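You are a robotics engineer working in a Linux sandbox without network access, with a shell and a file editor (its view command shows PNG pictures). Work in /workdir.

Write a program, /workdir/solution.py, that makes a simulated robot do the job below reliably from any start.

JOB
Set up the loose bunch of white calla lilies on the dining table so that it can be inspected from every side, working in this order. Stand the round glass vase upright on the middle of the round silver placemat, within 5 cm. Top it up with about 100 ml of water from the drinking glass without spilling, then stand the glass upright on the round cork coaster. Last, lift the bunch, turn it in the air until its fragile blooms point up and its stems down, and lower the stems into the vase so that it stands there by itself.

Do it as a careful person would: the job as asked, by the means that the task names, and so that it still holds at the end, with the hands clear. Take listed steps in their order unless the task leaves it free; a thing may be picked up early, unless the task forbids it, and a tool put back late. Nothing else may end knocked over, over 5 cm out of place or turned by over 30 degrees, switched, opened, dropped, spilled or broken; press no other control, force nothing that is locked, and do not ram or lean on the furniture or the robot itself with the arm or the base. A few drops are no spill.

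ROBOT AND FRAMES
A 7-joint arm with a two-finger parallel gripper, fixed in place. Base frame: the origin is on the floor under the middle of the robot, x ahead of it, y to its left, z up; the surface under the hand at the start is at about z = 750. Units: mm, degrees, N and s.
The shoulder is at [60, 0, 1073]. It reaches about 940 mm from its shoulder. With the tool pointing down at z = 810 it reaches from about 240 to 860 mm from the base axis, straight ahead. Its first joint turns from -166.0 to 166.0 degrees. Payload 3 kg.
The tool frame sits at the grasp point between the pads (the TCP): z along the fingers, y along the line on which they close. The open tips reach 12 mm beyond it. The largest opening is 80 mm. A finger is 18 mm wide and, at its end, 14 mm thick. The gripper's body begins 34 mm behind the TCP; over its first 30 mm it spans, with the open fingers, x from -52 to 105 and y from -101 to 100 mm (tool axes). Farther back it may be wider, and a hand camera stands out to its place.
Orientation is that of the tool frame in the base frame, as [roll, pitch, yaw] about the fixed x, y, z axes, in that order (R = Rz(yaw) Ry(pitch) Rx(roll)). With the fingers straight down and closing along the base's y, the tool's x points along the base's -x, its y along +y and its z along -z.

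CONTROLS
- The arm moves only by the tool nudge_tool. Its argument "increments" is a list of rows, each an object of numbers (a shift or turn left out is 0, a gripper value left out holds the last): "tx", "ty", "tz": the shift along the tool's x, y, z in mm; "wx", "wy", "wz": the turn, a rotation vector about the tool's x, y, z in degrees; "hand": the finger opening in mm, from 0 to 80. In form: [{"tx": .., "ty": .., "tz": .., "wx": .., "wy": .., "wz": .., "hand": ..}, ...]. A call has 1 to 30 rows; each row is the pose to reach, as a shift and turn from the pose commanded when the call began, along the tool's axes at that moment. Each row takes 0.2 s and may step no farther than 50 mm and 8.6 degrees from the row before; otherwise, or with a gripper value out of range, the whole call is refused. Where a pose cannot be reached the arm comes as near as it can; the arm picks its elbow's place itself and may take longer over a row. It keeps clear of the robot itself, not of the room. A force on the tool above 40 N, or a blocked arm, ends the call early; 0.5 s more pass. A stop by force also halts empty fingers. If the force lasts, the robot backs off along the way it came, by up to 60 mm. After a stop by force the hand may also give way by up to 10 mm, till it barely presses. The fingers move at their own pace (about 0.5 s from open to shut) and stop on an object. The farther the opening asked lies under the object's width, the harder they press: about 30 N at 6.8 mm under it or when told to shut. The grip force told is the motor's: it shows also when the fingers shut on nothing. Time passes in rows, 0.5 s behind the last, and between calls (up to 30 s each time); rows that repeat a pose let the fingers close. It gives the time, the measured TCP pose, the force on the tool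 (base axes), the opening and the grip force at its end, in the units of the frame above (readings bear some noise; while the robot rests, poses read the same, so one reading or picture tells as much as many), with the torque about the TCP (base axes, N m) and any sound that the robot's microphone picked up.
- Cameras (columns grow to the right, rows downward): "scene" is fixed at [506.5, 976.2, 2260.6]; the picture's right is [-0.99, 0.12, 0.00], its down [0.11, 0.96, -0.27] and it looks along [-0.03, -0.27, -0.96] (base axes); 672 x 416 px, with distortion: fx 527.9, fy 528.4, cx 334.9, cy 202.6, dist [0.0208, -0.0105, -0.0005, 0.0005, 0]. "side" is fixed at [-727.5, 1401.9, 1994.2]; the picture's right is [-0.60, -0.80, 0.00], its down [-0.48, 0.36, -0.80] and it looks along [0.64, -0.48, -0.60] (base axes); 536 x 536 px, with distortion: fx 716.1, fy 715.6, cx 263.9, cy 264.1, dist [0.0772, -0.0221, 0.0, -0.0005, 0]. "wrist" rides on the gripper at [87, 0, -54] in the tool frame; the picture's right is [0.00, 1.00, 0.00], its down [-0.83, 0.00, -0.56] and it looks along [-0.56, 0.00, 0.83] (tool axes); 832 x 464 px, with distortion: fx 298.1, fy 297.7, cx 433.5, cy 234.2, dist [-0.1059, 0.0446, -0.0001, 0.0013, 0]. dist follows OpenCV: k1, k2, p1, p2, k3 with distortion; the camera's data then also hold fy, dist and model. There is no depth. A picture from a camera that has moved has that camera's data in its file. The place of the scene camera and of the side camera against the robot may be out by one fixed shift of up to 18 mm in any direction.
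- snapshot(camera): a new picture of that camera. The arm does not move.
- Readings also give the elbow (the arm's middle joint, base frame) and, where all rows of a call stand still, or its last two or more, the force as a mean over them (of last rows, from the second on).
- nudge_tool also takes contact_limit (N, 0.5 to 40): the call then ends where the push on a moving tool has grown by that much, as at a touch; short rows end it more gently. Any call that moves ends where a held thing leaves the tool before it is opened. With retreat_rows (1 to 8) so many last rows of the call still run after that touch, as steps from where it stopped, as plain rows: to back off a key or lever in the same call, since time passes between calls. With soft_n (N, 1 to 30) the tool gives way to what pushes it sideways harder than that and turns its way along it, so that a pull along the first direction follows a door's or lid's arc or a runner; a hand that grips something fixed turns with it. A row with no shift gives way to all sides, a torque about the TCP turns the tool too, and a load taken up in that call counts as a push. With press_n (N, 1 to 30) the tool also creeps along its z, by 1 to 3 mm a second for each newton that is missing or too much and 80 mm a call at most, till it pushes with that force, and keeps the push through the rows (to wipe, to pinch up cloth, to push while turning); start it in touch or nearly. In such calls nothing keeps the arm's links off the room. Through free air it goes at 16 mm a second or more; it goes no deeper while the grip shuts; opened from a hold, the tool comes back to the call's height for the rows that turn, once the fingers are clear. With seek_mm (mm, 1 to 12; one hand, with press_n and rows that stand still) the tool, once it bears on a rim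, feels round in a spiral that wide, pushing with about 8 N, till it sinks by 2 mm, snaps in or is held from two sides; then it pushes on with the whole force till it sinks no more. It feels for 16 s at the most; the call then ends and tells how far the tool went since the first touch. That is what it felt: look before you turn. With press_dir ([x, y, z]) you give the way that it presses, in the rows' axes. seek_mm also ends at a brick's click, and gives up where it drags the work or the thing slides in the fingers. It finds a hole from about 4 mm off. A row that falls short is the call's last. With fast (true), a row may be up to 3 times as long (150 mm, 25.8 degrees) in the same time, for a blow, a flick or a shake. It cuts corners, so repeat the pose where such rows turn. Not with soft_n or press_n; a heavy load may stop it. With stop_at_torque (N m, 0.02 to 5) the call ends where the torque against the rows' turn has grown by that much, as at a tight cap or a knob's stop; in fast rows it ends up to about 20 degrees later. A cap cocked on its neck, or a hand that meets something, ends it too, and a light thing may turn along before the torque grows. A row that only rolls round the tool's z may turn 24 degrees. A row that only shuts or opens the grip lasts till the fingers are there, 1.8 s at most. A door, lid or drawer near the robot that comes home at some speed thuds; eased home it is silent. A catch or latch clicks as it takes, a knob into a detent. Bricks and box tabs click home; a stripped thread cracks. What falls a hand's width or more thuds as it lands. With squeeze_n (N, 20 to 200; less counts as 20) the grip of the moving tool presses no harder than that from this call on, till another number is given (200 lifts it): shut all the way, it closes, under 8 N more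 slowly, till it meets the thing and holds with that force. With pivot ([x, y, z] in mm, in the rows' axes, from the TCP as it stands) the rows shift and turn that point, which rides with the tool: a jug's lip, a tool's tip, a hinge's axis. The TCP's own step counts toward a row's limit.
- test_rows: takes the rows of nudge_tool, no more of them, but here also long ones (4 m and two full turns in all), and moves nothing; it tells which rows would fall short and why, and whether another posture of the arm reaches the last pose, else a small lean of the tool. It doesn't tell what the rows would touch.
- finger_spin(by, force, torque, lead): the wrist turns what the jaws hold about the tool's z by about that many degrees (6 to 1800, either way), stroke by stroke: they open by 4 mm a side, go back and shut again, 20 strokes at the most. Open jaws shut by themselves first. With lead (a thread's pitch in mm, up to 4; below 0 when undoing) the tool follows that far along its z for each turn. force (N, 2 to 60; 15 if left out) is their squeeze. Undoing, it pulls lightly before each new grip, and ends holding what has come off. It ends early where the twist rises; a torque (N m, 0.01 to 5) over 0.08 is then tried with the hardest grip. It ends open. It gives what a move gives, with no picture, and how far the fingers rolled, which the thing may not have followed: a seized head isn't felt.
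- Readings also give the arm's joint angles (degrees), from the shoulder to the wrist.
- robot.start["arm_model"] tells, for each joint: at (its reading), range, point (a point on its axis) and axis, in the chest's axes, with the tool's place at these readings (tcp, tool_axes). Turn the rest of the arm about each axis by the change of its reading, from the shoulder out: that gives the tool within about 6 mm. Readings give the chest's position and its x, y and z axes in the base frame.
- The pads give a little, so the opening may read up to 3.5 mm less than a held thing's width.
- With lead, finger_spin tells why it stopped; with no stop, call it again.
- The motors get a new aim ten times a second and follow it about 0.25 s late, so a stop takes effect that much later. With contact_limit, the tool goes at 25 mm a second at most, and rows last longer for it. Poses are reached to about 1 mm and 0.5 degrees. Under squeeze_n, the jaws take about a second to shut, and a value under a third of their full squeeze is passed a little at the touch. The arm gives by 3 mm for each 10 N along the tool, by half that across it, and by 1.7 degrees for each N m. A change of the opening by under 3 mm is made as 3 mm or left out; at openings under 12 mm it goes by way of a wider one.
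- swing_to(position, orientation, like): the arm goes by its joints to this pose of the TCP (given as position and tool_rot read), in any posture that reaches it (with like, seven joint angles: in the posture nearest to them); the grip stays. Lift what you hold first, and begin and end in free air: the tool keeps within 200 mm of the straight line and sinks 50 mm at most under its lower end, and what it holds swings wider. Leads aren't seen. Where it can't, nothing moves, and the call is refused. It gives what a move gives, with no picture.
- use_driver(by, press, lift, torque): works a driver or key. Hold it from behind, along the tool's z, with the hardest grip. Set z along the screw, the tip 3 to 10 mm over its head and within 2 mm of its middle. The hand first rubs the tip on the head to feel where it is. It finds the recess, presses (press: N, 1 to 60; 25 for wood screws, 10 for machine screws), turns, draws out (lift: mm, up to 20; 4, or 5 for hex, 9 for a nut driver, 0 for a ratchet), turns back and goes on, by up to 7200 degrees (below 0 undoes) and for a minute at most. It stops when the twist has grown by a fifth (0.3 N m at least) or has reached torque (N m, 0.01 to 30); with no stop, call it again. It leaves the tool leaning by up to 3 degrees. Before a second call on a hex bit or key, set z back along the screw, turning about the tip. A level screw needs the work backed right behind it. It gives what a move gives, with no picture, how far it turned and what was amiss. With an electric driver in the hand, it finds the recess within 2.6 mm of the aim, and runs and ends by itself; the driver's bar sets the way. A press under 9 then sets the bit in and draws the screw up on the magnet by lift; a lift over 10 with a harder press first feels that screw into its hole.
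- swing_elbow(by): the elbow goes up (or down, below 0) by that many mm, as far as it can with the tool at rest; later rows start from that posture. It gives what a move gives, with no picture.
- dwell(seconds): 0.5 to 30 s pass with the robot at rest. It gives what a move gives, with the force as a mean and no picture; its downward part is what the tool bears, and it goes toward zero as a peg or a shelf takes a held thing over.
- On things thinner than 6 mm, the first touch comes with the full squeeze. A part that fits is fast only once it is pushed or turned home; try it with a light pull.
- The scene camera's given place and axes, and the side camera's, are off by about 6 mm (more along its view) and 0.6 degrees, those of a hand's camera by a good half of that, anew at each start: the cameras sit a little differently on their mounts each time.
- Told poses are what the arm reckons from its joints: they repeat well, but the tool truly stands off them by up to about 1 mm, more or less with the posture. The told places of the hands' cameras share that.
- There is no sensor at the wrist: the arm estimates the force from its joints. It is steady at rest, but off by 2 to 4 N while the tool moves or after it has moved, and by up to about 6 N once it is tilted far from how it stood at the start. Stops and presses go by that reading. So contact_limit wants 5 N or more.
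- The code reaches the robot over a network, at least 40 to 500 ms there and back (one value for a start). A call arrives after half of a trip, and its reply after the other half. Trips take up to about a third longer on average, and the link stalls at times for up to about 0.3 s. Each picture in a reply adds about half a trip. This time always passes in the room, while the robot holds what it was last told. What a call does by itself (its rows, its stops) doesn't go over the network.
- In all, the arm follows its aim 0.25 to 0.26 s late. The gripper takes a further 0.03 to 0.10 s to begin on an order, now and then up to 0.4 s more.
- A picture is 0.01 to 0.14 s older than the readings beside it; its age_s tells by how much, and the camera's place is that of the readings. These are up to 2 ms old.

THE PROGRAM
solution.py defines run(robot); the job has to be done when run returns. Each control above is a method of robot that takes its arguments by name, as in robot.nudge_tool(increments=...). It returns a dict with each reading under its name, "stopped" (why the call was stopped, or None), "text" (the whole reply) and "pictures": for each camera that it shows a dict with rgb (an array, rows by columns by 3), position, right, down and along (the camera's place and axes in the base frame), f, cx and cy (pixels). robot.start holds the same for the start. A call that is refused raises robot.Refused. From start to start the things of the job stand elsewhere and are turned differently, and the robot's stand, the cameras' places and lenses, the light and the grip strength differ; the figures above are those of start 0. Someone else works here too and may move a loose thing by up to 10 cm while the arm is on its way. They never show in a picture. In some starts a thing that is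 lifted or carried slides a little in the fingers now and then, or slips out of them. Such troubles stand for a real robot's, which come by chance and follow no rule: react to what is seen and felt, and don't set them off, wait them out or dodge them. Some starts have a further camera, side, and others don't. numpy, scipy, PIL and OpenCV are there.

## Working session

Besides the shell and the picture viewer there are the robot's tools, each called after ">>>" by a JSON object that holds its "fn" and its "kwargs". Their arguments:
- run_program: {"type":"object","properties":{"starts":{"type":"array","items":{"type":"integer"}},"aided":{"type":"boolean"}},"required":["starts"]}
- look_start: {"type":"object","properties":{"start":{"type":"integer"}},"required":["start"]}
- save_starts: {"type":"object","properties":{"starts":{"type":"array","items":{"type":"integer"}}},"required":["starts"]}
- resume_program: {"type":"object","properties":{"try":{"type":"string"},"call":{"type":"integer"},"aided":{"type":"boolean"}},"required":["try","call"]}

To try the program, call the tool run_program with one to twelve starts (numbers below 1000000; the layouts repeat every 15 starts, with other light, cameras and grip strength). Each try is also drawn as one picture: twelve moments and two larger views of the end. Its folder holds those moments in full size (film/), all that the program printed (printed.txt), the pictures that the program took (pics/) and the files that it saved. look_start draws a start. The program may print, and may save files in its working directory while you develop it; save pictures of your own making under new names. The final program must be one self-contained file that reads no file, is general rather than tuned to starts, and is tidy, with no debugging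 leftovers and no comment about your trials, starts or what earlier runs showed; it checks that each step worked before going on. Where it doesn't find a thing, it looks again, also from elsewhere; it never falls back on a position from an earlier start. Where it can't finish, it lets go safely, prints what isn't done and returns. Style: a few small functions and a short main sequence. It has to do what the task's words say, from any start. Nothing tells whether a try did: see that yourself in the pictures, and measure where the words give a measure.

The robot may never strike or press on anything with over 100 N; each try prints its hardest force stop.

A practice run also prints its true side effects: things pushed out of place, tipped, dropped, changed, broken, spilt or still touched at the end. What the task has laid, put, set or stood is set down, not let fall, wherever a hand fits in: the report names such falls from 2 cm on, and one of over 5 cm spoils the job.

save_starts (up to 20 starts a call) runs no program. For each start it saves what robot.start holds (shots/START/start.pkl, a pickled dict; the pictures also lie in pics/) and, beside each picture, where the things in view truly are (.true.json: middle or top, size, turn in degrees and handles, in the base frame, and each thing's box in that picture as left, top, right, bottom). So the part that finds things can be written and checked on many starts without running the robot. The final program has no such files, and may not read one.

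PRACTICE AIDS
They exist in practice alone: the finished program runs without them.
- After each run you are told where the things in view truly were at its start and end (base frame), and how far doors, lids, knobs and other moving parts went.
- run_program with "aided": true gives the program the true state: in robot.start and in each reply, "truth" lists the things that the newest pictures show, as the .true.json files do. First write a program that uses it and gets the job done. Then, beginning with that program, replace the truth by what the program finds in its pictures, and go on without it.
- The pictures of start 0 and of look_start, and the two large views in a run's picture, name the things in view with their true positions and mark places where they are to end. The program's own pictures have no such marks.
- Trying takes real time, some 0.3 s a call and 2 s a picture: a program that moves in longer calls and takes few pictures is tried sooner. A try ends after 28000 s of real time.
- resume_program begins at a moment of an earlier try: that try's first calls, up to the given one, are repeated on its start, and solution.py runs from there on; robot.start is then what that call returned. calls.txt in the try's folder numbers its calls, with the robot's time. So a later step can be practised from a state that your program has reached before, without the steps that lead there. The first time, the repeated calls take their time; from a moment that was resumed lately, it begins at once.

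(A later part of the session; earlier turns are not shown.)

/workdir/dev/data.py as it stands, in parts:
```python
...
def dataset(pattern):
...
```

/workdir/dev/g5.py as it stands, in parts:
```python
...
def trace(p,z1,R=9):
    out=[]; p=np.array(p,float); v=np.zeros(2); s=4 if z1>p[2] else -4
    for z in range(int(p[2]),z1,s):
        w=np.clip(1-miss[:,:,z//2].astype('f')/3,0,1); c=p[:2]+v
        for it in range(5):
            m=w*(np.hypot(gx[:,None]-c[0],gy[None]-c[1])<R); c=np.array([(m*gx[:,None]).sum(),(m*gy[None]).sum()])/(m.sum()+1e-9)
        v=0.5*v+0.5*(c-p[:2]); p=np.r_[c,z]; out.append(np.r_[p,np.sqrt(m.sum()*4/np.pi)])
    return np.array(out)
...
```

```bash
cd /workdir && export OMP_NUM_THREADS=1 OPENBLAS_NUM_THREADS=1 && cat > dev/u2.py <<'EOF'
exec(open('/workdir/dev/data.py').read())
L=dataset('043_start22')
k=[i for i,e in enumerate(L) if 'bunch' in e['truth'] and e['truth']['bunch']['tilt']>45 and e['gap']>20 and e['camera']=='wrist']
print(k[:30]); print([(i,L[i]['truth']['bunch']['centre'],L[i]['truth']['bunch']['yaw'],L[i]['truth']['bunch']['tilt']) for i in k[:6]])
print(open('/workdir/runs/043_start22/trace.txt').read().split('held bunch')[-1][:2500])
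EOF
python3 dev/u2.py; sed -n 1,40p dev/k13.py
```

```text
[92, 93, 94, 95, 96, 98, 99, 100, 101, 102, 103, 104, 105, 106, 108, 109, 110, 111, 112, 113, 114, 115, 116, 117, 118, 120, 121, 122, 123, 124]
[(92, [269.0, 879.0, 863.0], -128.0, 50), (93, [269.0, 879.0, 863.0], -128.0, 50), (94, [269.0, 879.0, 863.0], -128.0, 50), (95, [269.0, 879.0, 863.0], -128.0, 50), (96, [269.0, 879.0, 863.0], -128.0, 50), (98, [269.0, 879.0, 863.0], -128.0, 50)]
 t 443 call 223 pic 92 [ 44.5  45.9 139.1] swing [-18.9 -29.2  -1.1] tilt 29.2 low 12 N 28.1 | true 29 -111.0 err [-3.  1. -2.]
STOP bunch 445.9 stopped in row 5: the held thing left the tool; the commanded pose is now the measured one [274. 826. 904.] [-0.6, -1.0, -4.1]
   locate mat 2 [514. 480. 750.] 0.88
   locate coaster 2 [ 32. 477. 750.] 0.50
   locate vase 2 [513. 449. 752.] 0.81
   locate glass 2 [ 30. 479. 756.] 0.40
survey t 476.4 pic 94 ma -2,-4 co 2,0 va 1,-0 gl -1,1 cpu 1
   locate bunch 2 [288. 848. 750.] 0.15
   locate bunch 3 [276. 930. 750.] 0.34
   refine bunch [273. 821. 750.] 0.06
   refine bunch [260. 824. 750.] -0.01
   refine bunch [289. 849. 750.] 0.07
   refine bunch [261. 825. 750.] -0.06
   locate bunch 1 [289. 849. 750.] 0.07
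   locate bunch 3 [301. 861. 750.] 0.25
   locate bunch 3 [266. 861. 750.] 0.41
   locate bunch 3 [262. 854. 750.] 0.56
survey t 516.1 pic 101 bu 1,-16 -44° cpu 11
travel t 526.5 best 10.9 az -172 grip [-16.  52. 123.] [ 22.  28.  41.  99.  62.  54. -73.]
   refine bunch [269. 861. 750.] 0.36
   locate mat 2 [514. 485. 750.] 0.74
   locate coaster 2 [ 31. 478. 750.] 0.46
   locate vase 2 [513. 449. 752.] 0.90
   locate glass 2 [ 29. 479. 756.] 0.43
survey t 537.0 pic 104 ma -2,1 co 1,0 va 1,-0 gl -2,1 cpu 1
   locate bunch 2 [276. 919. 750.] 0.16
   locate bunch 3 [295. 918. 750.] 0.13
   refine bunch [276. 810. 750.] 0.04
   refine bunch [266. 862. 750.] 0.01
   refine bunch [290. 849. 750.] 0.05
   refine bunch [272. 803. 750.] -0.00
   locate bunch 1 [290. 849. 750.] 0.05
   locate bunch 3 [297. 917. 750.] 0.30
   locate bunch 3 [258. 875. 750.] 0.49
   locate bunch 3 [239. 929. 750.] 0.45
   locate bunch 3 [251. 923. 750.] 0.37
   locate bunch 3 [239. 914. 750.] 0.34
   locate bunch 3 [254. 959. 750.] 0.18
   locate mat 2 [512. 482. 750.] 0.64
   locate coaster 2 [ 31. 479. 750.] 0.41
   locate vase 2 [513. 448. 752.] 0.89
   locate glass 2 [ 29. 478. 756.] 0.52
survey t 608.5 pic 116 ma -4,-2 co 1,2 va 1,-1 gl -2,0 cpu 1
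   locate bunch 2 [254. 815. 750.] -0.06
   locate bunch 3 [271. 887. 750.] 0.07
   refine bunch [276. 810. 750.] 0.04
   refine bunch [289. 849. 750.] 0.06
   refine bunch [255. 826. 750.] -0.02
   refine bunch [268. 848. 750.] -0.07
   locate bunch 1 [289. 849. 750.] 0.06
swing off [ 13.  -0. -13.   0.  -0.  -0.   0.]
   locate bunch 3 [250. 877. 750.] 0.34
   locate bunch 3 [223. 892. 750.] 0.30
   locate bunch 3 [252. 871. 750.] 0.49
   locate bunch 3 [262. 877. 750.] 0.55
survey 
exec(open('/workdir/dev/data.py').read())
def to_laptop(L):
    a=np.array([210,316.]); u=unit(np.array([-286,167.])); v=np.array([u[1],-u[0]]); d=L[...,:2]-a; s,t=d@u,d@v-(252-np.clip(L[...,2],0,252))*.21
    out=np.stack([np.maximum(-s,s-331),np.maximum(-t,t-8),L[...,2]-252]); return np.where(out.max(0)<0,out.max(0),norm(np.maximum(out,0),axis=0))
def room_of(i,clutter=True):
    S,P=shot(i); p=S['pictures']['scene']; room=Room(spot(P['vase'])-SHOULDER,P)
    if clutter: room.clutter=[Clutter(View(p,tint_of(p)),np.array(S['joint angles']),P)]
    return room
def top(o): return max(o,key=lambda x:x[0]) if o else (0,None,None)
def lap(room,B,q,way,load=None):
    path=path_along(way); Q,_=track(q,path); f=lambda P:to_laptop((P-spot(B))@B[:3,:3])
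    r=[(f(arm_balls(Q))-RADII).min(),f(placed(path,HAND)).min()]
    if load: r.append(f(placed(path@inv(load[1]),bloom_points(np.linspace(.2,1,6),[1],4))).min())
    return np.round(r).astype(int)
if __name__=='__main__':
  for i in map(int,sys.argv[1].split(',')):
    room=room_of(i); B=room['bunch']; t=time.time(); print('%2d'%i,end=' ')
    c,q,(vase,way)=top(plan_vase(room)); goal=vase_goal(room); q0=track(q,path_along(vase@way[::-1]))[0][-1]; carry=carry_to_mat(room,q0[None],vase,way[0])[2]
    print('vase %.1f'%c,lap(room,B,q0,[*(carry@way[0]),*(goal@way)]),end=' | '); room.things['vase']=goal
    c,q,plan=top(plan_glass(room,Water()))
    if plan:
        glass,way=plan; q0=track(q,path_along(glass@way[::-1]))[0][-1]; cp,(carry,az,sw)=best_of(pours(room,q0[None],glass),12); cs,(c2,g2)=best_of(set_downs(room,q0[None],glass),12)
        print('glass %.1f az %d pour %d/%d %.1f down %d %.1f'%(c,bearing(glass[:3,0]),az,sw,cp[0],bearing(g2[:3,0]),cs[0]),lap(room,B,q0,[*carry,*[pouring(facing(goal,az),t,sw) for t in (24,50,80)]]@way[0]),end=' | ')
    else: print('NO GLASS',end=' | ')
    room.things['glass']=raised(room['coaster'],6)
    c,q,plan=top(plan_bunch(room))
    if plan:
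        way=plan[1]; q0=track(q,path_along(B@way[::-1]))[0][-1]; cs,carry=best_of(seatings(room,q0[None],way),20)
        print('bunch %.1f grip %d seat %d %.1f'%(c,bearing(-way[0][:3,2]),bearing(carry[-1][:3,0])-bearing(B[:3,0]),cs[0]),lap(room,B,q0,[*(carry@way[0]),*(carry[-1]@way)]),lap(room,B,q0,carry@way[0],('bunch',way[0]))[2],end=' ')
    print('%.0fs'%(time.time()-t),flush=True)
```

```bash
cd /workdir; wc -l src/*; cat src/a_geometry.py src/b_things.py src/c_view.py
```

```text
  217 src/a_geometry.py
  100 src/b_things.py
  122 src/c_view.py
  184 src/d_finders.py
   66 src/e_arm.py
  155 src/f_room.py
   89 src/g_look.py
  149 src/h_hold.py
  221 src/i_steps.py
   57 src/j_run.py
   70 src/z_log.py
 1430 total
"""Stand the vase on the mat, pour 100 ml into it, put the glass on the coaster, set the lilies in the vase.

Lengths are in mm and angles in degrees. A pose is a 4 x 4 matrix in the base frame; the pose of a
thing lies in the middle of its foot. Most functions take whole arrays of poses, postures or points.
"""
import warnings
from contextlib import contextmanager, suppress
from functools import lru_cache

import cv2
import numpy as np
from scipy import ndimage
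from scipy.spatial.transform import Rotation

TABLE = 750.
POUR_ML = 100.
UP = np.array([0., 0., 1.])
norm, inv = np.linalg.norm, np.linalg.inv


class Trouble(Exception):
    """A step did not go as planned."""


# ---------------------------------------------------------------- geometry

def unit(v):
    return v / (norm(v, axis=-1, keepdims=True) + 1e-9)


def heading(az):
    a = np.radians(az)
    return np.stack([np.cos(a), np.sin(a), 0 * a], -1)


def bearing(v):
    return np.degrees(np.arctan2(v[..., 1], v[..., 0]))


def spin(axis, angle):
    """The turn about x, y or z (axis 0, 1 or 2)."""
    c, s = np.cos(np.radians(angle)), np.sin(np.radians(angle))
    i, j = (axis + 1) % 3, (axis + 2) % 3
    R = np.zeros(np.shape(angle) + (3, 3))
    R[..., axis, axis], R[..., i, i], R[..., j, j], R[..., j, i], R[..., i, j] = 1, c, c, s, -s
    return R


def turn(vector):
    return Rotation.from_rotvec(vector, degrees=True).as_matrix()


def turn_of(R):
    return Rotation.from_matrix(R).as_rotvec(degrees=True)


def tool_axes(az, dip, roll=0.):
    """Fingers along az and dip degrees below level; with no roll the camera is on top."""
    return spin(2, az) @ spin(1, 90 + dip) @ spin(2, 180 + roll)


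def frame(position, axes=np.eye(3)):
    T = np.zeros(np.broadcast_shapes(np.shape(position)[:-1], axes.shape[:-2]) + (4, 4))
    T[..., :3, :3], T[..., :3, 3], T[..., 3, 3] = axes, position, 1
    return T


def spot(T):
    return T[..., :3, 3]


def raised(T, height):
    return frame(UP * height) @ T


def apart(A, B):
    """How far two poses are apart, seen from above."""
    return norm((spot(A) - spot(B))[..., :2], axis=-1)


def lean_of(T):
    return np.degrees(np.arccos(min(T[2, 2], 1)))


def placed(T, points):
    return points @ np.swapaxes(T[..., :3, :3], -1, -2) + T[..., None, :3, 3]


def between(a, b, n):
    return a + np.linspace(0, 1, n).reshape((n,) + (1,) * np.ndim(a)) * (b - a)


def leg(A, B, step, eased=False):
    """Poses from A on to B, about step mm or step / 4 degrees apart."""
    shift, twist = spot(B) - spot(A), turn_of(B[:3, :3] @ A[:3, :3].T)
    n = int(min(30, 1 + max(norm(shift), 4 * norm(twist)) / step))
    t = np.arange(1, n + 1)[:, None] / n
    t = t * t * (3 - 2 * t) if eased else t
    return frame(spot(A) + t * shift, turn(t * twist) @ A[:3, :3])


def path_along(way, step=40):
    return np.concatenate([[way[0]]] + [leg(A, B, step) for A, B in zip(way, way[1:])])


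def grid(centre, reach, step):
    axes = [c + s * np.arange(-round(r / s), round(r / s) + 1) for c, r, s in np.broadcast(centre, reach, step)]
    return np.stack(np.meshgrid(*axes, indexing='ij'), -1).reshape(-1, len(axes))


def box(x, y, z, step=17.):
    """Points on the faces of a box."""
    axes = [np.linspace(a, b, 1 + int(np.ceil((b - a) / step))) for a, b in (x, y, z)]
    points = np.stack(np.meshgrid(*axes, indexing='ij'), -1)
    outer = np.ones(points.shape[:3], bool)
    outer[1:-1, 1:-1, 1:-1] = False
    return points[outer]


def ring(radius, height, n=60):
    """Points of a level circle about the origin."""
    return np.asarray(radius)[..., None, None] * heading(np.arange(n) * 360 / n) + np.asarray(height)[..., None, None] * UP


def to_post(points, foot, radius, height):
    """Distance from points to an upright cylinder."""
    d = points - foot
    return np.hypot(np.maximum(np.hypot(d[..., 0], d[..., 1]) - radius, 0), np.maximum(d[..., 2] - height, 0))


# ---------------------------------------------------------------- the arm's shape and joints

SHOULDER = np.array([60., 0., 1073.])
MAST = np.array([-160., 170., TABLE])
UPPER_ARM, FOREARM, WRIST = np.array([[82.5, 0, 316], [-82.5, 0, 384], [-88, 0, 207]])
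LOWEST, HIGHEST = np.array([[-164., -99, -164, 6, -164, -33, -209], [164, 99, 164, 174, 164, 179, 119]])
JOINT_AXES = [2, 1, 2, 1, 2, 1, 2]
EYE = frame([86.4, 0, -53.1], np.array([[0, 1, 0], [-0.8265, 0, -0.563], [-0.563, 0, 0.8265]]).T)

# Balls (x, y, z, radius) that cover the upper arm, the forearm and the wrist, each in its link's frame.
BALLS = [np.array(balls, float) for balls in (
    [[-82.5, 0, -z, 62] for z in (0, 70, 140)] + [[0, y, 0, 58] for y in (-60, 0, 60)],
    [[0, 0, -z, 60] for z in (340, 280, 220)] + [[0, y, -z, 42] for y, z in ((50, 180), (70, 140), (85, 100), (90, 60))]
    + [[0, y, 0, 52] for y in (0, 40, 82)],
    [[-88, 0, z, 48] for z in (-45, -10, 25, 60)] + [[-45, 0, 0, 45]])]
RADII = np.concatenate(BALLS)[:, 3]
HAND = np.vstack([
    box((-17, 17), (-101, 101), (-34.1, -34)), box((-27, 27), (-101, 101), (-100, -99.9), 27),
    box((-22, 22), (-101, 101), (-67.1, -67), 44), box((-52, -22), (-17, 17), (-82, -46), 36),
    box((78, 110), (-13, 13), (-86, -52), 34), box((-32, 32), (-95, 105), (-145, -110), 66),
    ring(46, -110, 12), ring(46, -150, 12)])


def fingers(gap):
    finger = np.vstack([box((-9, 9), (0, 14), (-7, 12), 19), box((-10, 10), (11, 26), (-34, -14), 20)]) + [0, gap / 2, 0]
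    return np.array([finger, finger * [1, -1, 1]])


def links(q):
    """The axes of the seven links, and the places of elbow, wrist and TCP."""
    axes = [spin(2, q[..., 0])]
    for i in range(1, 7):
        axes.append(axes[-1] @ spin(JOINT_AXES[i], q[..., i]))
    elbow = SHOULDER + axes[2] @ UPPER_ARM
    wrist = elbow + axes[3] @ FOREARM
    return axes, elbow, wrist, wrist + axes[5] @ WRIST


def tool_pose(q):
    axes, _, _, tcp = links(q)
    return frame(tcp, axes[6])


def arm_balls(q):
    axes, elbow, wrist, _ = links(q)
    frames = frame(elbow, axes[2]), frame(wrist, axes[4]), frame(wrist, axes[5])
    return np.concatenate([placed(T, balls[:, :3]) for T, balls in zip(frames, BALLS)], -2)


def postures(T, step=6.):
    """All postures that reach a pose, for every step degrees of the last joint."""
    q7 = np.arange(LOWEST[6], HIGHEST[6], step)
    R6 = T[:3, :3] @ spin(2, -q7)
    v = spot(T) - R6 @ WRIST - SHOULDER
    a, b = norm(UPPER_ARM), norm(FOREARM)
    offset = np.arctan2(UPPER_ARM[0], UPPER_ARM[2]) - np.arctan2(FOREARM[0], FOREARM[2])
    q4 = np.degrees(np.arccos(((v * v).sum(1) - a * a - b * b) / (2 * a * b)) + offset)
    v4, v6 = spin(1, -q4) @ UPPER_ARM + FOREARM, np.einsum('nji,nj->ni', R6, v)
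    side = np.degrees(np.arcsin(-v6[:, 1] / v4[:, 0]))
    found = []
    for q5 in (side, 180 - side):
        q6 = np.degrees(np.arctan2(v4[:, 0] * np.cos(np.radians(q5)), v4[:, 2]) - np.arctan2(v6[:, 0], v6[:, 2]))
        R3 = R6 @ spin(1, -q6) @ spin(2, -q5) @ spin(1, -q4)
        for s in (1, -1):
            q1, q3 = bearing(s * R3[:, :, 2]), bearing(s * R3[:, 2] * [-1, 1, 1])
            found.append(np.c_[q1, s * np.degrees(np.arccos(R3[:, 2, 2])), q3, q4, q5, q6, q7])
    q = (np.vstack(found) - LOWEST) % 360 + LOWEST
    return q[((q > LOWEST) & (q < HIGHEST)).all(1)]


def track(q, path):
    """The postures that the arm takes along a path when it begins in q, and its worst miss."""
    taken, worst = [], 0
    for T in path:
        for last in (False, False, False, True):
            axes, elbow, wrist, tcp = links(q)
            D = T[:3, :3] @ np.swapaxes(axes[6], -1, -2)
            miss = np.concatenate([(spot(T) - tcp) / 300, (D - np.swapaxes(D, -1, -2))[..., [2, 0, 1], [1, 2, 0]] / 2], -1)
            if not last:
                joints = np.stack([R[..., k] for R, k in zip(axes, JOINT_AXES)], -2)
                levers = np.stack([tcp - p for p in [SHOULDER] * 3 + [elbow, wrist, wrist, tcp]], -2)
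                J = np.concatenate([np.cross(joints, levers) / 300, joints], -1)
                dq = np.degrees(J @ np.linalg.solve(np.swapaxes(J, -1, -2) @ J + 3e-4 * np.eye(6), miss[..., None]))[..., 0]
                q = np.clip(q + dq / np.maximum(1, np.abs(dq).max(-1, keepdims=True) / 12), LOWEST, HIGHEST)
        taken.append(q)
        worst = np.maximum(worst, 300 * norm(miss, axis=-1))
    return np.stack(taken, -2), worst


# ---------------------------------------------------------------- the shapes of the things

MAT_RADIUS, MAT_TOP = 193., 2.
COASTER_RADIUS, COASTER_TOP = 50., 6.
VASE_RADIUS, VASE_MIDDLE, VASE_TOP, VASE_FLOOR, VASE_RIM = 76., 55., 109., 7., 51.
GLASS_RADIUS, GLASS_TOP, GLASS_FLOOR = 36., 110., 8.


def glass_bore(height):
    return 29.6 + 0.041 * height


def water_up_to(level):
    """The ml that the upright glass holds up to this height."""
    return np.pi * glass_bore((level + GLASS_FLOOR) / 2) ** 2 * (level - GLASS_FLOOR) / 1000


def tilt_that_keeps(ml):
    """The tilt at which so much water stays in the glass."""
    cells = grid([0, 0, 54.5], [35, 35, 55], 1)
    cells = cells[(norm(cells[:, :2], axis=1) < glass_bore(cells[:, 2])) & (cells[:, 2] > GLASS_FLOOR) & (cells[:, 2] < GLASS_TOP)]
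    drains_at = np.degrees(np.arctan2(GLASS_TOP - cells[:, 2], glass_bore(GLASS_TOP) - cells[:, 0]))
    return np.quantile(drains_at, np.clip(1 - 1000 * ml / len(cells), 0, 1))


# The tied bunch, standing on its stems. For each flower: three points of the stem, then six of the bloom's rim.
FLOWERS = np.array([
    [5, -7, 62, 34, -11, 106, 70, -32, 129, 177, -44, 221, 131, -89, 215, 128, -127, 176, 157, -114, 141, 198, -75, 153, 159, -42, 176],
    [-2, 15, 62, 42, 2, 109, 101, 5, 165, 132, 39, 262, 99, 8, 255, 110, -33, 248, 123, -20, 223, 198, 4, 269, 180, 35, 268],
    [6, 15, 62, 27, 30, 106, 58, 56, 146, 77, 96, 239, 12, 97, 205, 28, 126, 204, 67, 100, 187, 112, 100, 223, 97, 122, 248],
    [-11, 10, 62, -16, 41, 114, -28, 70, 160, -54, 131, 262, -33, 149, 282, -19, 141, 229, -51, 113, 183, -114, 133, 214, -94, 135, 266],
    [-14, 4, 62, -30, 14, 105, -53, 33, 134, -105, 49, 260, -105, 63, 261, -144, 81, 245, -116, 59, 166, -214, 23, 189, -155, 9, 219],
    [-13, -5, 62, -32, -2, 110, -51, -7, 161, -46, -38, 253, -4, -3, 266, -37, 15, 229, -71, 6, 240, -103, 1, 249, -98, -40, 241],
    [-7, -14, 62, -26, -16, 114, -28, -42, 126, 3, -83, 220, -84, -64, 181, -119, -82, 155, -113, -113, 131, -67, -148, 139, -20, -141, 164],
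    [7, -16, 62, 24, -6, 96, 46, -27, 164, 97, 2, 208, 84, -17, 254, 67, -45, 277, 72, -76, 240, 148, -76, 218, 166, -57, 218],
    [3, -2, 62, 21, -4, 112, 26, -20, 171, -17, -11, 254, 1, -33, 234, 34, -39, 228, 57, -16, 227, 57, -8, 245, 36, 18, 255],
    [1, 13, 62, 20, 13, 108, 27, 33, 176, -3, -25, 242, 84, 36, 302, 69, 85, 305, 46, 73, 263, -11, 73, 273, -21, 57, 281],
], float).reshape(10, 9, 3)
STEM_RADIUS = 6.5


def stem_points(n):
    tie, bend, top = FLOWERS[:, 0], FLOWERS[:, 1], FLOWERS[:, 2]
    below = between(tie * [-1.6, -1.6, 0.1], tie * [0.7, 0.7, 0.8], n)
    return np.concatenate([below, between(tie, bend, n), between(bend, top, n)]).reshape(-1, 3)


def bloom_points(along, across, n):
    """Points so far along the blooms (0 at the stem, 1 at the rim) and so far out from their middles."""
    base, rim = FLOWERS[:, 2:3], FLOWERS[:, 3:]
    middle = rim.mean(1, keepdims=True)
    rim = between(rim, np.roll(rim, 1, 1), n + 1)[:-1]
    points = [base + t * (middle - base) + s * (0.1 + 0.9 * t ** 1.25) * (rim - middle) for t in along for s in across]
    return np.reshape(points, (-1, 3))


def bunch_pieces():
    """The corners of convex pieces that make up the bunch: forty of stem, then twenty of bloom."""
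    tie, bend, top = FLOWERS[:, 0:1], FLOWERS[:, 1:2], FLOWERS[:, 2:3]
    cuts = [middle + ring(STEM_RADIUS, 0, 6) for middle in (tie * [-1.6, -1.6, 0.03], tie * [0.7, 0.7, 0.8], tie, bend, top)]
    cuts += [bloom_points([along], [1], 1).reshape(10, 6, 3) for along in (0.45, 1)]
    return np.concatenate([np.concatenate(ends, 1) for ends in zip(cuts, cuts[1:])])


class Field:
    """The distance to a cloud of points, looked up in a grid."""

    def __init__(self, points, cell=3., border=90.):
        self.cell, self.corner = cell, points.min(0) - border
        index = np.rint((points - self.corner) / cell).astype(int)
        free = np.ones(index.max(0) + int(border / cell), bool)
        free[tuple(index.T)] = False
        self.table = cell * ndimage.distance_transform_edt(free).astype(np.float32)

    def __call__(self, points):
        index = np.rint((points - self.corner) / self.cell).astype(int)
        near = np.clip(index, 0, np.array(self.table.shape) - 1)
        return self.table[near[..., 0], near[..., 1], near[..., 2]] + self.cell * np.abs(index - near).max(-1)


PIECES = bunch_pieces()
TO_BLOOMS = Field(bloom_points(np.linspace(0, 1, 45), np.linspace(0, 1, 12), 25))
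TO_STEMS = Field(stem_points(25))
OUTLINES = {
    'vase': np.vstack([ring(r, h, 16) for r, h in ((40, 0), (VASE_RADIUS, VASE_MIDDLE), (54, VASE_TOP))]),
    'glass': np.vstack([ring(r, h, 10) for r, h in ((32, 0), (34, 55), (GLASS_RADIUS, GLASS_TOP))]),
    'bunch': np.vstack([stem_points(2), bloom_points([0.5, 1], [1], 1)])}


def to_thing(name, pose, points):
    """Distance from points to a thing."""
    if name == 'bunch':
        local = (points - spot(pose)) @ pose[:3, :3]
        return np.minimum(TO_BLOOMS(local), TO_STEMS(local) - STEM_RADIUS)
    if name == 'vase':
        local = points - spot(pose)
        return np.maximum(norm(local - UP * VASE_MIDDLE, axis=-1) - VASE_RADIUS, local[..., 2] - VASE_TOP)
    return to_post(points, spot(pose), GLASS_RADIUS, GLASS_TOP)


# ---------------------------------------------------------------- pictures

def sample(image, uv):
    """The image's values at these pixels; zero outside of it."""
    flat = np.asarray(uv, np.float32).reshape(-1, 2)
    rows = np.vstack([flat, np.zeros((-len(flat) % 1024, 2), np.float32)]).reshape(-1, 1024, 2)
    values = cv2.remap(image, rows, None, cv2.INTER_LINEAR, borderValue=0)
    return values.reshape((-1,) + image.shape[2:])[:len(flat)].reshape(uv.shape[:-1] + image.shape[2:])


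def blurred(image, sigma):
    return cv2.GaussianBlur(image.astype(np.float32), (0, 0), sigma)


def in_parts(score, candidates):
    return np.concatenate([score(candidates[k:k + 4000]) for k in range(0, len(candidates), 4000)])


def peaks(candidates, scores, close_to):
    """The four best candidates that are not close to a better one."""
    for _ in range(4):
        best = candidates[scores.argmax()]
        scores = np.where(close_to(best), -1, scores)
        yield best


def best_fit(score, centre, reach, step, halvings=3):
    """Searches a grid and climbs on in ever smaller steps; gives the best parameters and their score."""
    candidates, step = grid(centre, reach, step), np.asarray(step, float)
    centre = candidates[in_parts(score, candidates).argmax()]
    for _ in range(40):
        candidates = grid(centre, step, step)
        scores = score(candidates)
        if scores.max() > scores[len(scores) // 2]:
            centre = candidates[scores.argmax()]
        elif halvings:
            step, halvings = step / 2, halvings - 1
        else:
            break
    return centre, scores.max()


class View:
    """A picture with its camera, which has a tint and a mounting error, and with the shapes that block its sight."""

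    def __init__(self, picture, tint=(0, 0), mount=(0, 0, 0), blinds=()):
        self.rgb, self.tint, self.blinds = np.asarray(picture['rgb']), tint, blinds
        self.pose = frame(picture['position'], np.array([picture['right'], picture['down'], picture['along']]).T) @ frame(mount)
        self.focus = np.array([picture['f'], picture.get('fy', picture['f'])])
        self.centre = np.array([picture['cx'], picture['cy']])
        self.dist = picture.get('dist', np.zeros(5))

    def project(self, points):
        c = (points - spot(self.pose)) @ self.pose[:3, :3]
        xy = c[..., :2] / np.maximum(c[..., 2:], 1)
        k1, k2, p1, p2, k3 = self.dist
        r2 = (xy * xy).sum(-1, keepdims=True)
        bent = xy * (1 + r2 * (k1 + r2 * (k2 + r2 * k3)) + 2 * (xy @ [p2, p1])[..., None]) + r2 * [p2, p1]
        return np.where((c[..., 2:] > 1) & (r2 < 4), self.centre + self.focus * bent, -1e4)

    def flat(self, points):
        """Where points lie in a picture of half the size and without distortion."""
        c = (points - spot(self.pose)) @ self.pose[:3, :3]
        return np.clip((self.centre + self.focus * c[..., :2] / np.maximum(c[..., 2:], 3)) / 2, -3000, 3000)

    def flattened(self, image):
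        """The image at half the size and without distortion; zero where the sight is blocked."""
        height, width = image.shape[:2]
        xy = (np.dstack(np.meshgrid(np.arange(0, width, 2), np.arange(0, height, 2))) - self.centre) / self.focus
        flat = sample(image, self.project(placed(self.pose, 100 * np.dstack([xy, np.ones(xy.shape[:2])]))))
        for corners in self.blinds:
            cv2.fillConvexPoly(flat, cv2.convexHull(np.int32(self.flat(corners))), 0)
        return flat

    @lru_cache(12)
    def colour(self, blur):
        """For each pixel, as logarithms: its light, green over red, and green over blue."""
        logs = np.log(blurred(self.rgb, blur) + 10)
        return np.dstack([logs.mean(2), logs[..., 1:2] - logs[..., ::2] - np.float32(self.tint)])

    @lru_cache(12)
    def edges(self, blur):
        """How clearly an edge runs through each pixel, as a vector at twice the edge's angle."""
        light = blurred(np.sqrt(self.rgb + 8.), 0.8)
        gx, gy = cv2.Sobel(light, -1, 1, 0), cv2.Sobel(light, -1, 0, 1)
        xx, yy, xy = (gx * gx).sum(2), (gy * gy).sum(2), (gx * gy).sum(2)
        return blurred(np.dstack([yy - xx, -2 * xy]) / (xx + yy + 6 * np.percentile(xx + yy, 30))[..., None], blur)

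    def along_edges(self, loops, blur):
        """At each point of closed curves: up to 1 where an edge runs along the curve, down to -1 where it runs across."""
        uv = self.project(loops)
        du, dv = np.moveaxis(np.roll(uv, 1, -2) - np.roll(uv, -1, -2), -1, 0)
        edge = sample(self.edges(blur), uv)
        return (edge[..., 0] * (du * du - dv * dv) + edge[..., 1] * 2 * du * dv) / (du * du + dv * dv + 1e-9)


def tint_of(picture):
    """The camera's colour cast, judged by the dark, slightly purple table top."""
    colour = View(picture).colour(1.5)
    table = (np.abs(colour - [3.8, 0, 0]) < [0.6, 0.2, 0.2]).all(2)
    return np.median(colour[table][:, 1:], 0) + [0.04, 0.035] if table.any() else np.zeros(2)


def mount_error(picture):
    """How far the wrist camera sits off its told place, judged by the edges of the open pads."""
    view = View(picture)
    view.pose = EYE
    t = np.linspace(0.08, 0.92, 12)[:, None]
    edges = np.vstack([[8.8, 49, -5.6] + t * [0, 0, 15], [8.8, 48.2, -5.6] + t * [-17, 0, 0]])
    edges = np.vstack([edges, edges * [1, -1, 1]])
    outward = np.sign(edges[:, 1:2]) * [0, 1, 0]
    light = np.sqrt(blurred(view.rgb.mean(2), 1))

    def contrast(errors, width):
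        points = edges - (errors @ EYE[:3, :3].T)[:, None]
        outside, inside = (sample(light, view.project(points + w * outward)) for w in (width, -width))
        return np.minimum(outside - inside, 6).mean(1)

    rough, _ = best_fit(lambda errors: contrast(errors, 1.5), [0, 0, 0], [12, 14, 22], [1, 1, 2], 0)
    return best_fit(lambda errors: contrast(errors, 0.6), rough, [1.5, 2.4, 4], [0.3, 0.3, 0.5], 1)[0]
```

```bash
cd /workdir; cat src/d_finders.py src/e_arm.py
```

```text
# ---------------------------------------------------------------- finding things
# Each like_ function tells, for many poses, how much a view looks as if the thing were there (up to about 1).
# With slack, in mm, it is content with poses that far off.

def on_rings(view, poses, blur, radii, height, n):
    """The colours on circles about a thing's axis, and whether all of them are in the picture."""
    colours = np.array([sample(view.colour(blur), view.project(placed(poses, ring(radius, height, n)))) for radius in radii])
    return np.moveaxis(colours, -1, 0), (colours[..., 0] > 2).all(0)


def like_mat(view, poses, slack):
    """A disc that is lighter than the table."""
    (light, _, _), seen = on_rings(view, poses, 2, (110, 186 - slack, 198 + slack), MAT_TOP, 32)
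    return (seen * np.clip((light[:2].min(0) - light[2]) / 0.8, -0.4, 1)).mean(1)


def like_coaster(view, poses, slack):
    """An orange disc."""
    (light, over_red, over_blue), seen = on_rings(view, poses, 1, (25, 47 - slack, 53 + slack), COASTER_TOP - 1, 20)
    orange = np.clip(np.minimum(over_blue - over_red, 2.2 * over_blue) / 0.45, 0, 1) * np.clip((light - 4.1) / 0.6, 0, 1)
    return (seen * (orange[:2].min(0) - orange[2])).mean(1)


def like_vase(view, poses, slack):
    """A bright rim."""
    radii = VASE_RIM + np.array([0, -1, 1]) * (6 + slack / 2)
    (light, _, _), seen = on_rings(view, poses, 0.7 + slack / 4, radii, VASE_TOP - 2.5, 32)
    return (seen * np.clip((light[0] - light[1:].max(0)) / 0.35, -0.6, 1)).mean(1)


def like_glass(view, poses, slack):
    """The edges of rim and foot."""
    rim, foot = (view.along_edges(placed(poses, ring(*circle, 24)), 1 + slack / 3).mean(1) for circle in ((35.3, GLASS_TOP), (31.5, 2)))
    return 0.7 * rim + 0.3 * foot


def like_held_glass(view, poses, slack):
    """The two edges of the rim, from close by."""
    radii = [35.1] if slack else [34.2, 36]
    return np.mean([view.along_edges(placed(poses, ring(r, GLASS_TOP, 72)), 1.2 + slack).mean(1) for r in radii], 0)


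@lru_cache(12)
def plant_colours(view):
    """How much each pixel looks like stem, and like bloom. A wide area of the blooms' colour is a wall."""
    _, over_red, over_blue = np.moveaxis(view.colour(1.2), -1, 0)
    plant = np.clip(np.minimum(over_red + 0.09, over_blue - 0.04) / 0.04, -1, 1)
    green = np.clip(np.minimum(over_red - 0.22, over_blue - 0.25) / 0.08, -1, 1)
    stem, bloom = view.flattened(plant + 2 * green), view.flattened(np.minimum(plant, 0.3 - 0.7 * green))
    return np.dstack([stem, bloom - (bloom != 0) * np.maximum(blurred(bloom, 30), 0) ** 2])


def draw_bunch(view, pose):
    """Where the view would show stem, and where bloom."""
    pieces, drawing = placed(pose, PIECES), np.zeros(plant_colours(view).shape, np.uint8)
    corners, rays = np.int32(8 * view.flat(pieces)), pieces - spot(view.pose)
    ahead = (rays @ view.pose[:3, 2]).max(1) > 5
    for k in np.argsort(-norm(rays, axis=2).mean(1)):
        if ahead[k]:
            cv2.fillConvexPoly(drawing, cv2.convexHull(corners[k]), (1, 0) if k < 40 else (0, 1), shift=3)
    return drawing


def like_bunch(view, poses, slack):
    """Cream blooms on green stems: with slack at a few points, without it all over."""
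    colours = plant_colours(view)
    if slack:
        blooms, stems, around = (sample(colours, view.flat(placed(poses, points))) for points in (
            bloom_points([0.9], [0.7], 1), FLOWERS[:, :2].reshape(-1, 3), ring(270, 200, 16)))
        return 0.6 * blooms[..., 1].mean(1) + 0.2 * np.maximum(stems[..., 0], 0).mean(1) - 0.4 * np.maximum(around[..., 1], 0).mean(1)
    area = np.count_nonzero(colours * draw_bunch(view, poses[len(poses) // 2]))
    return np.array([np.vdot(colours, draw_bunch(view, pose)) for pose in poses]) / (area + 1500)


# For each thing: how it looks, the steps to search in (x, y and perhaps the turn), and the likeness that is enough.
LOOKS = {'mat': (like_mat, [16, 16], 0.4), 'coaster': (like_coaster, [10, 10], 0.3), 'vase': (like_vase, [5, 5], 0.42),
         'glass': (like_glass, [5, 5], 0.39), 'bunch': (like_bunch, [24, 24, 15], 0.45)}


def moved(pose, changes):
    """The pose shifted along x and y, and turned about z, x and y, as far as the changes go."""
    x, y, yaw, roll, pitch = np.pad(changes, [(0, 0), (0, 5 - changes.shape[1])]).T
    return frame(spot(pose) + np.c_[x, y, 0 * x], spin(0, roll) @ spin(1, pitch) @ spin(2, yaw) @ pose[:3, :3])


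def refine(name, views, pose, reach=0, step=None):
    """The pose close by that fits all views best, and its likeness in the two that show it best."""
    like, coarse, _ = LOOKS[name]
    step, reach = np.array(step or coarse) / 4, 0 if name == 'bunch' else reach
    change, _ = best_fit(lambda changes: sum(like(view, moved(pose, changes), 0) for view in views), 0 * step, reach, step)
    poses = moved(pose, change[None])
    return poses[0], np.sort([like(view, poses, 0)[0] for view in views])[-2:].mean()


def locate(name, views, near, reach, avoid=()):
    """The likeliest pose of a standing thing that is within reach of a pose and not at those to avoid, and its likeness."""
    like, step, _ = LOOKS[name]
    poses = moved(near, grid(0, [reach, reach, 180][:len(step)], step))
    poses = poses[np.all([apart(poses, near) < reach + 1, *(apart(poses, other) > 75 for other in avoid)], 0)]
    scores = np.sort([in_parts(lambda part: like(view, part, 0.6 * step[0]), poses) for view in views], 0)[-2:].mean(0)
    best = peaks(poses, scores, lambda pose: (apart(poses, pose) < 3 * step[0]) & (poses[:, :3, 0] @ pose[:3, 0] > 0.8))
    return max((refine(name, views, pose, step[0]) for pose in best), key=lambda found: found[1])


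def grip_on_glass(view, tool, grip):
    """The grip that the view shows on the glass, which may have slid or swung round the pads since it had that one."""
    def grips(rims):
        return frame(UP * GLASS_TOP, tool_axes(0, rims[:, 3])) @ frame(-rims[:, :3])

    def score(rims, slack=0):
        scores, between_pads = np.full(len(rims), -1.), (np.abs(spot(grips(rims)) - [-3, 0, 78]) < [12, 3.5, 26]).all(1)
        if between_pads.any():
            scores[between_pads] = like_held_glass(view, tool @ inv(grips(rims[between_pads])), slack)
        return scores

    last = np.r_[placed(inv(grip), UP[None] * GLASS_TOP)[0], -np.degrees(np.arcsin(grip[2, 2]))]
    rims = grid([28, last[1], 0, 12], [32, 0, 44, 28], [1, 1, 1, 4])
    others = peaks(rims, in_parts(lambda part: score(part, 2.3), rims), lambda rim: norm(rims[:, :3] - rim[:3], axis=1) < 4)
    near, *far = (best_fit(score, rim, [1.4, 0.75, 1.4, 3], [0.7, 0.75, 0.7, 1.5], 2) for rim in [last, *others])
    rim, likeness = max(far, key=lambda fit: fit[1])
    rim, likeness = (rim, likeness) if likeness > near[1] + 0.05 else near
    return grips(rim[None])[0] if likeness > 0.33 else grip


def grip_on_bunch(view, tool, grip):
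    """The grip that the view shows on the bunch. Since it had that one it may have swung and slid down, or worse."""
    def slid_down(changes):
        return frame(np.maximum(changes[:, 3:], 0) * (UP - grip[2, 1] * grip[:3, 1])) @ grip @ frame(0 * UP, turn(changes[:, :3]))

    def anyhow(changes):
        return grip @ frame(changes[:, 3:], turn(changes[:, :3]))

    def fit(grips, *search):
        change, likeness = best_fit(lambda c: like_bunch(view, tool @ inv(grips(c)), 0) - 0.002 * np.abs(c[:, 3:]).sum(1), *search, 2)
        return likeness, grips(change[None])[0]

    likeness, found = fit(slid_down, [0, 16, 0, 12], [0, 40, 0, 12], [4, 4, 4, 4])
    if likeness < 0.6:
        other = fit(anyhow, 0, [24, 24, 24, 0, 0, 0], [8, 8, 8, 4, 4, 4])
        likeness, found = other if other[0] > likeness + 0.05 else (likeness, found)
    return found if likeness > 0.25 else grip


def water_level(view, glass):
    """The height of the water's edge in the glass, or None. Lower edges are its floor, seen through the water."""
    levels = np.arange(4, 95, 0.5)
    loops = placed(glass, levels[:, None] * UP)[:, None] + ring(glass_bore(levels), 0 * levels, 72)
    edge = np.max([view.along_edges(loops + shift @ glass[:3, :3].T, 1).mean(1) for shift in grid(0, [1.4, 0.7, 0], 0.7)], 0)
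    return max(levels[(edge > 0.38) & (edge == ndimage.maximum_filter1d(edge, 9))], default=None)


class Clutter:
    """Whatever else the scene camera shows on the table, taken to be about as high as it is wide and to lean out a little."""
    CELL, REACH = 5, 1100

    def __init__(self, view, q, things):
        seen_mat, _ = locate('mat', [view], things['mat'], 40)
        view.pose = frame(spot(things['mat']) - spot(seen_mat)) @ view.pose
        light, _, over_blue = np.moveaxis(view.colour(1), -1, 0)
        table = np.median(sample(light.copy(), view.project(placed(things['mat'], ring(240, 0)))))
        other = np.uint8((light > table + 0.55) & ((over_blue < 0.06) | (view.rgb.min(2) > 240)))
        known = [(arm_balls(q), RADII + 55), (placed(tool_pose(q), HAND), 65), (between(SHOULDER, SHOULDER - 320 * UP, 6), 150),
                 (placed(things['mat'], ring(MAT_RADIUS - 100, 0)), 115), (spot(things['coaster'])[None], COASTER_RADIUS + 25)]
        for points, radii in known + [(placed(things[name], outline), 50) for name, outline in OUTLINES.items()]:
            for centre, radius in zip(view.project(points), radii * view.focus[0] / norm(points - spot(view.pose), axis=1)):
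                cv2.circle(other, centre.astype(int).tolist(), int(radius), 0, -1)
        side = 2 * self.REACH // self.CELL + 1
        cells = grid([*SHOULDER[:2], TABLE], [self.REACH, self.REACH, 0], self.CELL).reshape(side, side, 3)
        taken = sample(other, np.clip(view.project(cells), 0, np.array(other.shape[::-1]) - 1)) > 0
        taken = ndimage.binary_opening(ndimage.binary_fill_holes(ndimage.binary_closing(taken, iterations=4)), iterations=2)
        blobs, count = ndimage.label(taken)
        inside = self.CELL * ndimage.distance_transform_edt(taken)
        outside, nearest = ndimage.distance_transform_edt(~taken, self.CELL, return_indices=True)
        heights = np.minimum(3 * ndimage.maximum(inside, blobs, np.arange(count + 1)), 250)
        self.map = np.dstack([outside - inside, heights[blobs[tuple(nearest)]]])

    def __call__(self, points):
        """The distance from points to it; below zero inside."""
        index = np.clip(np.rint((points - SHOULDER + self.REACH) / self.CELL).astype(int), 0, len(self.map) - 1)
        aside, height = np.moveaxis(self.map[index[..., 0], index[..., 1]], -1, 0)
        up = points[..., 2] - TABLE
        return np.maximum(aside - 0.2 * np.minimum(up, height), 2 * (up - height))


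# ---------------------------------------------------------------- the robot

class Arm:
    """The robot's controls, in terms of poses."""

    def __init__(self, robot):
        self.robot, self.state = robot, robot.start
        self.tints, self.mount_errors = {}, []

    @property
    def pose(self):
        return frame(self.state['position'], Rotation.from_euler('xyz', self.state['tool_rot'], degrees=True).as_matrix())

    @property
    def joints(self):
        return np.array(self.state['joint angles'], float)

    @property
    def gap(self):
        return self.state['finger_gap']

    def call(self, control, **arguments):
        try:
            self.state = getattr(self.robot, control)(**arguments)
        except self.robot.Refused as refusal:
            raise Trouble(f'{control} was refused: {refusal}')

    def follow(self, path, **options):
        """Runs through the poses; tells why it was stopped, if it was."""
        for first in range(0, len(path), 30):
            rows = [np.r_[spot(T), turn_of(T[:3, :3])].tolist() for T in inv(self.pose) @ np.array(path[first:first + 30])]
            self.call('nudge_tool', increments=[dict(zip(('tx', 'ty', 'tz', 'wx', 'wy', 'wz'), row)) for row in rows], **options)
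            if self.state['stopped']:
                return self.state['stopped']

    def move(self, *way, step=20, slack=8, **options):
        for goal in way:
            stopped = self.follow(leg(self.pose, goal, step, eased=True), **options)
            if stopped or norm(spot(self.pose) - spot(goal)) > slack:
                raise Trouble(stopped or 'the hand fell short')

    def grip(self, gap):
        if abs(gap - self.gap) > 1.5:
            self.call('nudge_tool', increments=[{'hand': float(gap)}] * 3)

    def swing(self, *stops):
        """Goes straight through the joint angles, in parts short enough to be foreseeable."""
        legs = zip([self.joints, *stops], stops)
        for part in np.vstack([between(a, b, 2 + int(np.abs(b - a).max() / 45))[1:] for a, b in legs]):
            T = tool_pose(part)
            angles = Rotation.from_matrix(T[:3, :3]).as_euler('xyz', degrees=True)
            self.call('swing_to', position=spot(T).tolist(), orientation=angles.tolist(), like=part.tolist())
            if self.state['stopped']:
                raise Trouble(self.state['stopped'])

    def look(self, camera='wrist'):
        picture = self.robot.snapshot(camera=camera)['pictures'][camera]
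        if camera not in self.tints:
            self.tints[camera] = tint_of(picture)
        if camera != 'wrist':
            return View(picture, self.tints[camera])
        if self.gap > 79 and len(self.mount_errors) < 5:
            self.mount_errors.append(mount_error(picture))
        return View(picture, self.tints[camera], np.median(self.mount_errors or [0 * UP], 0), placed(self.pose, fingers(self.gap)))
```

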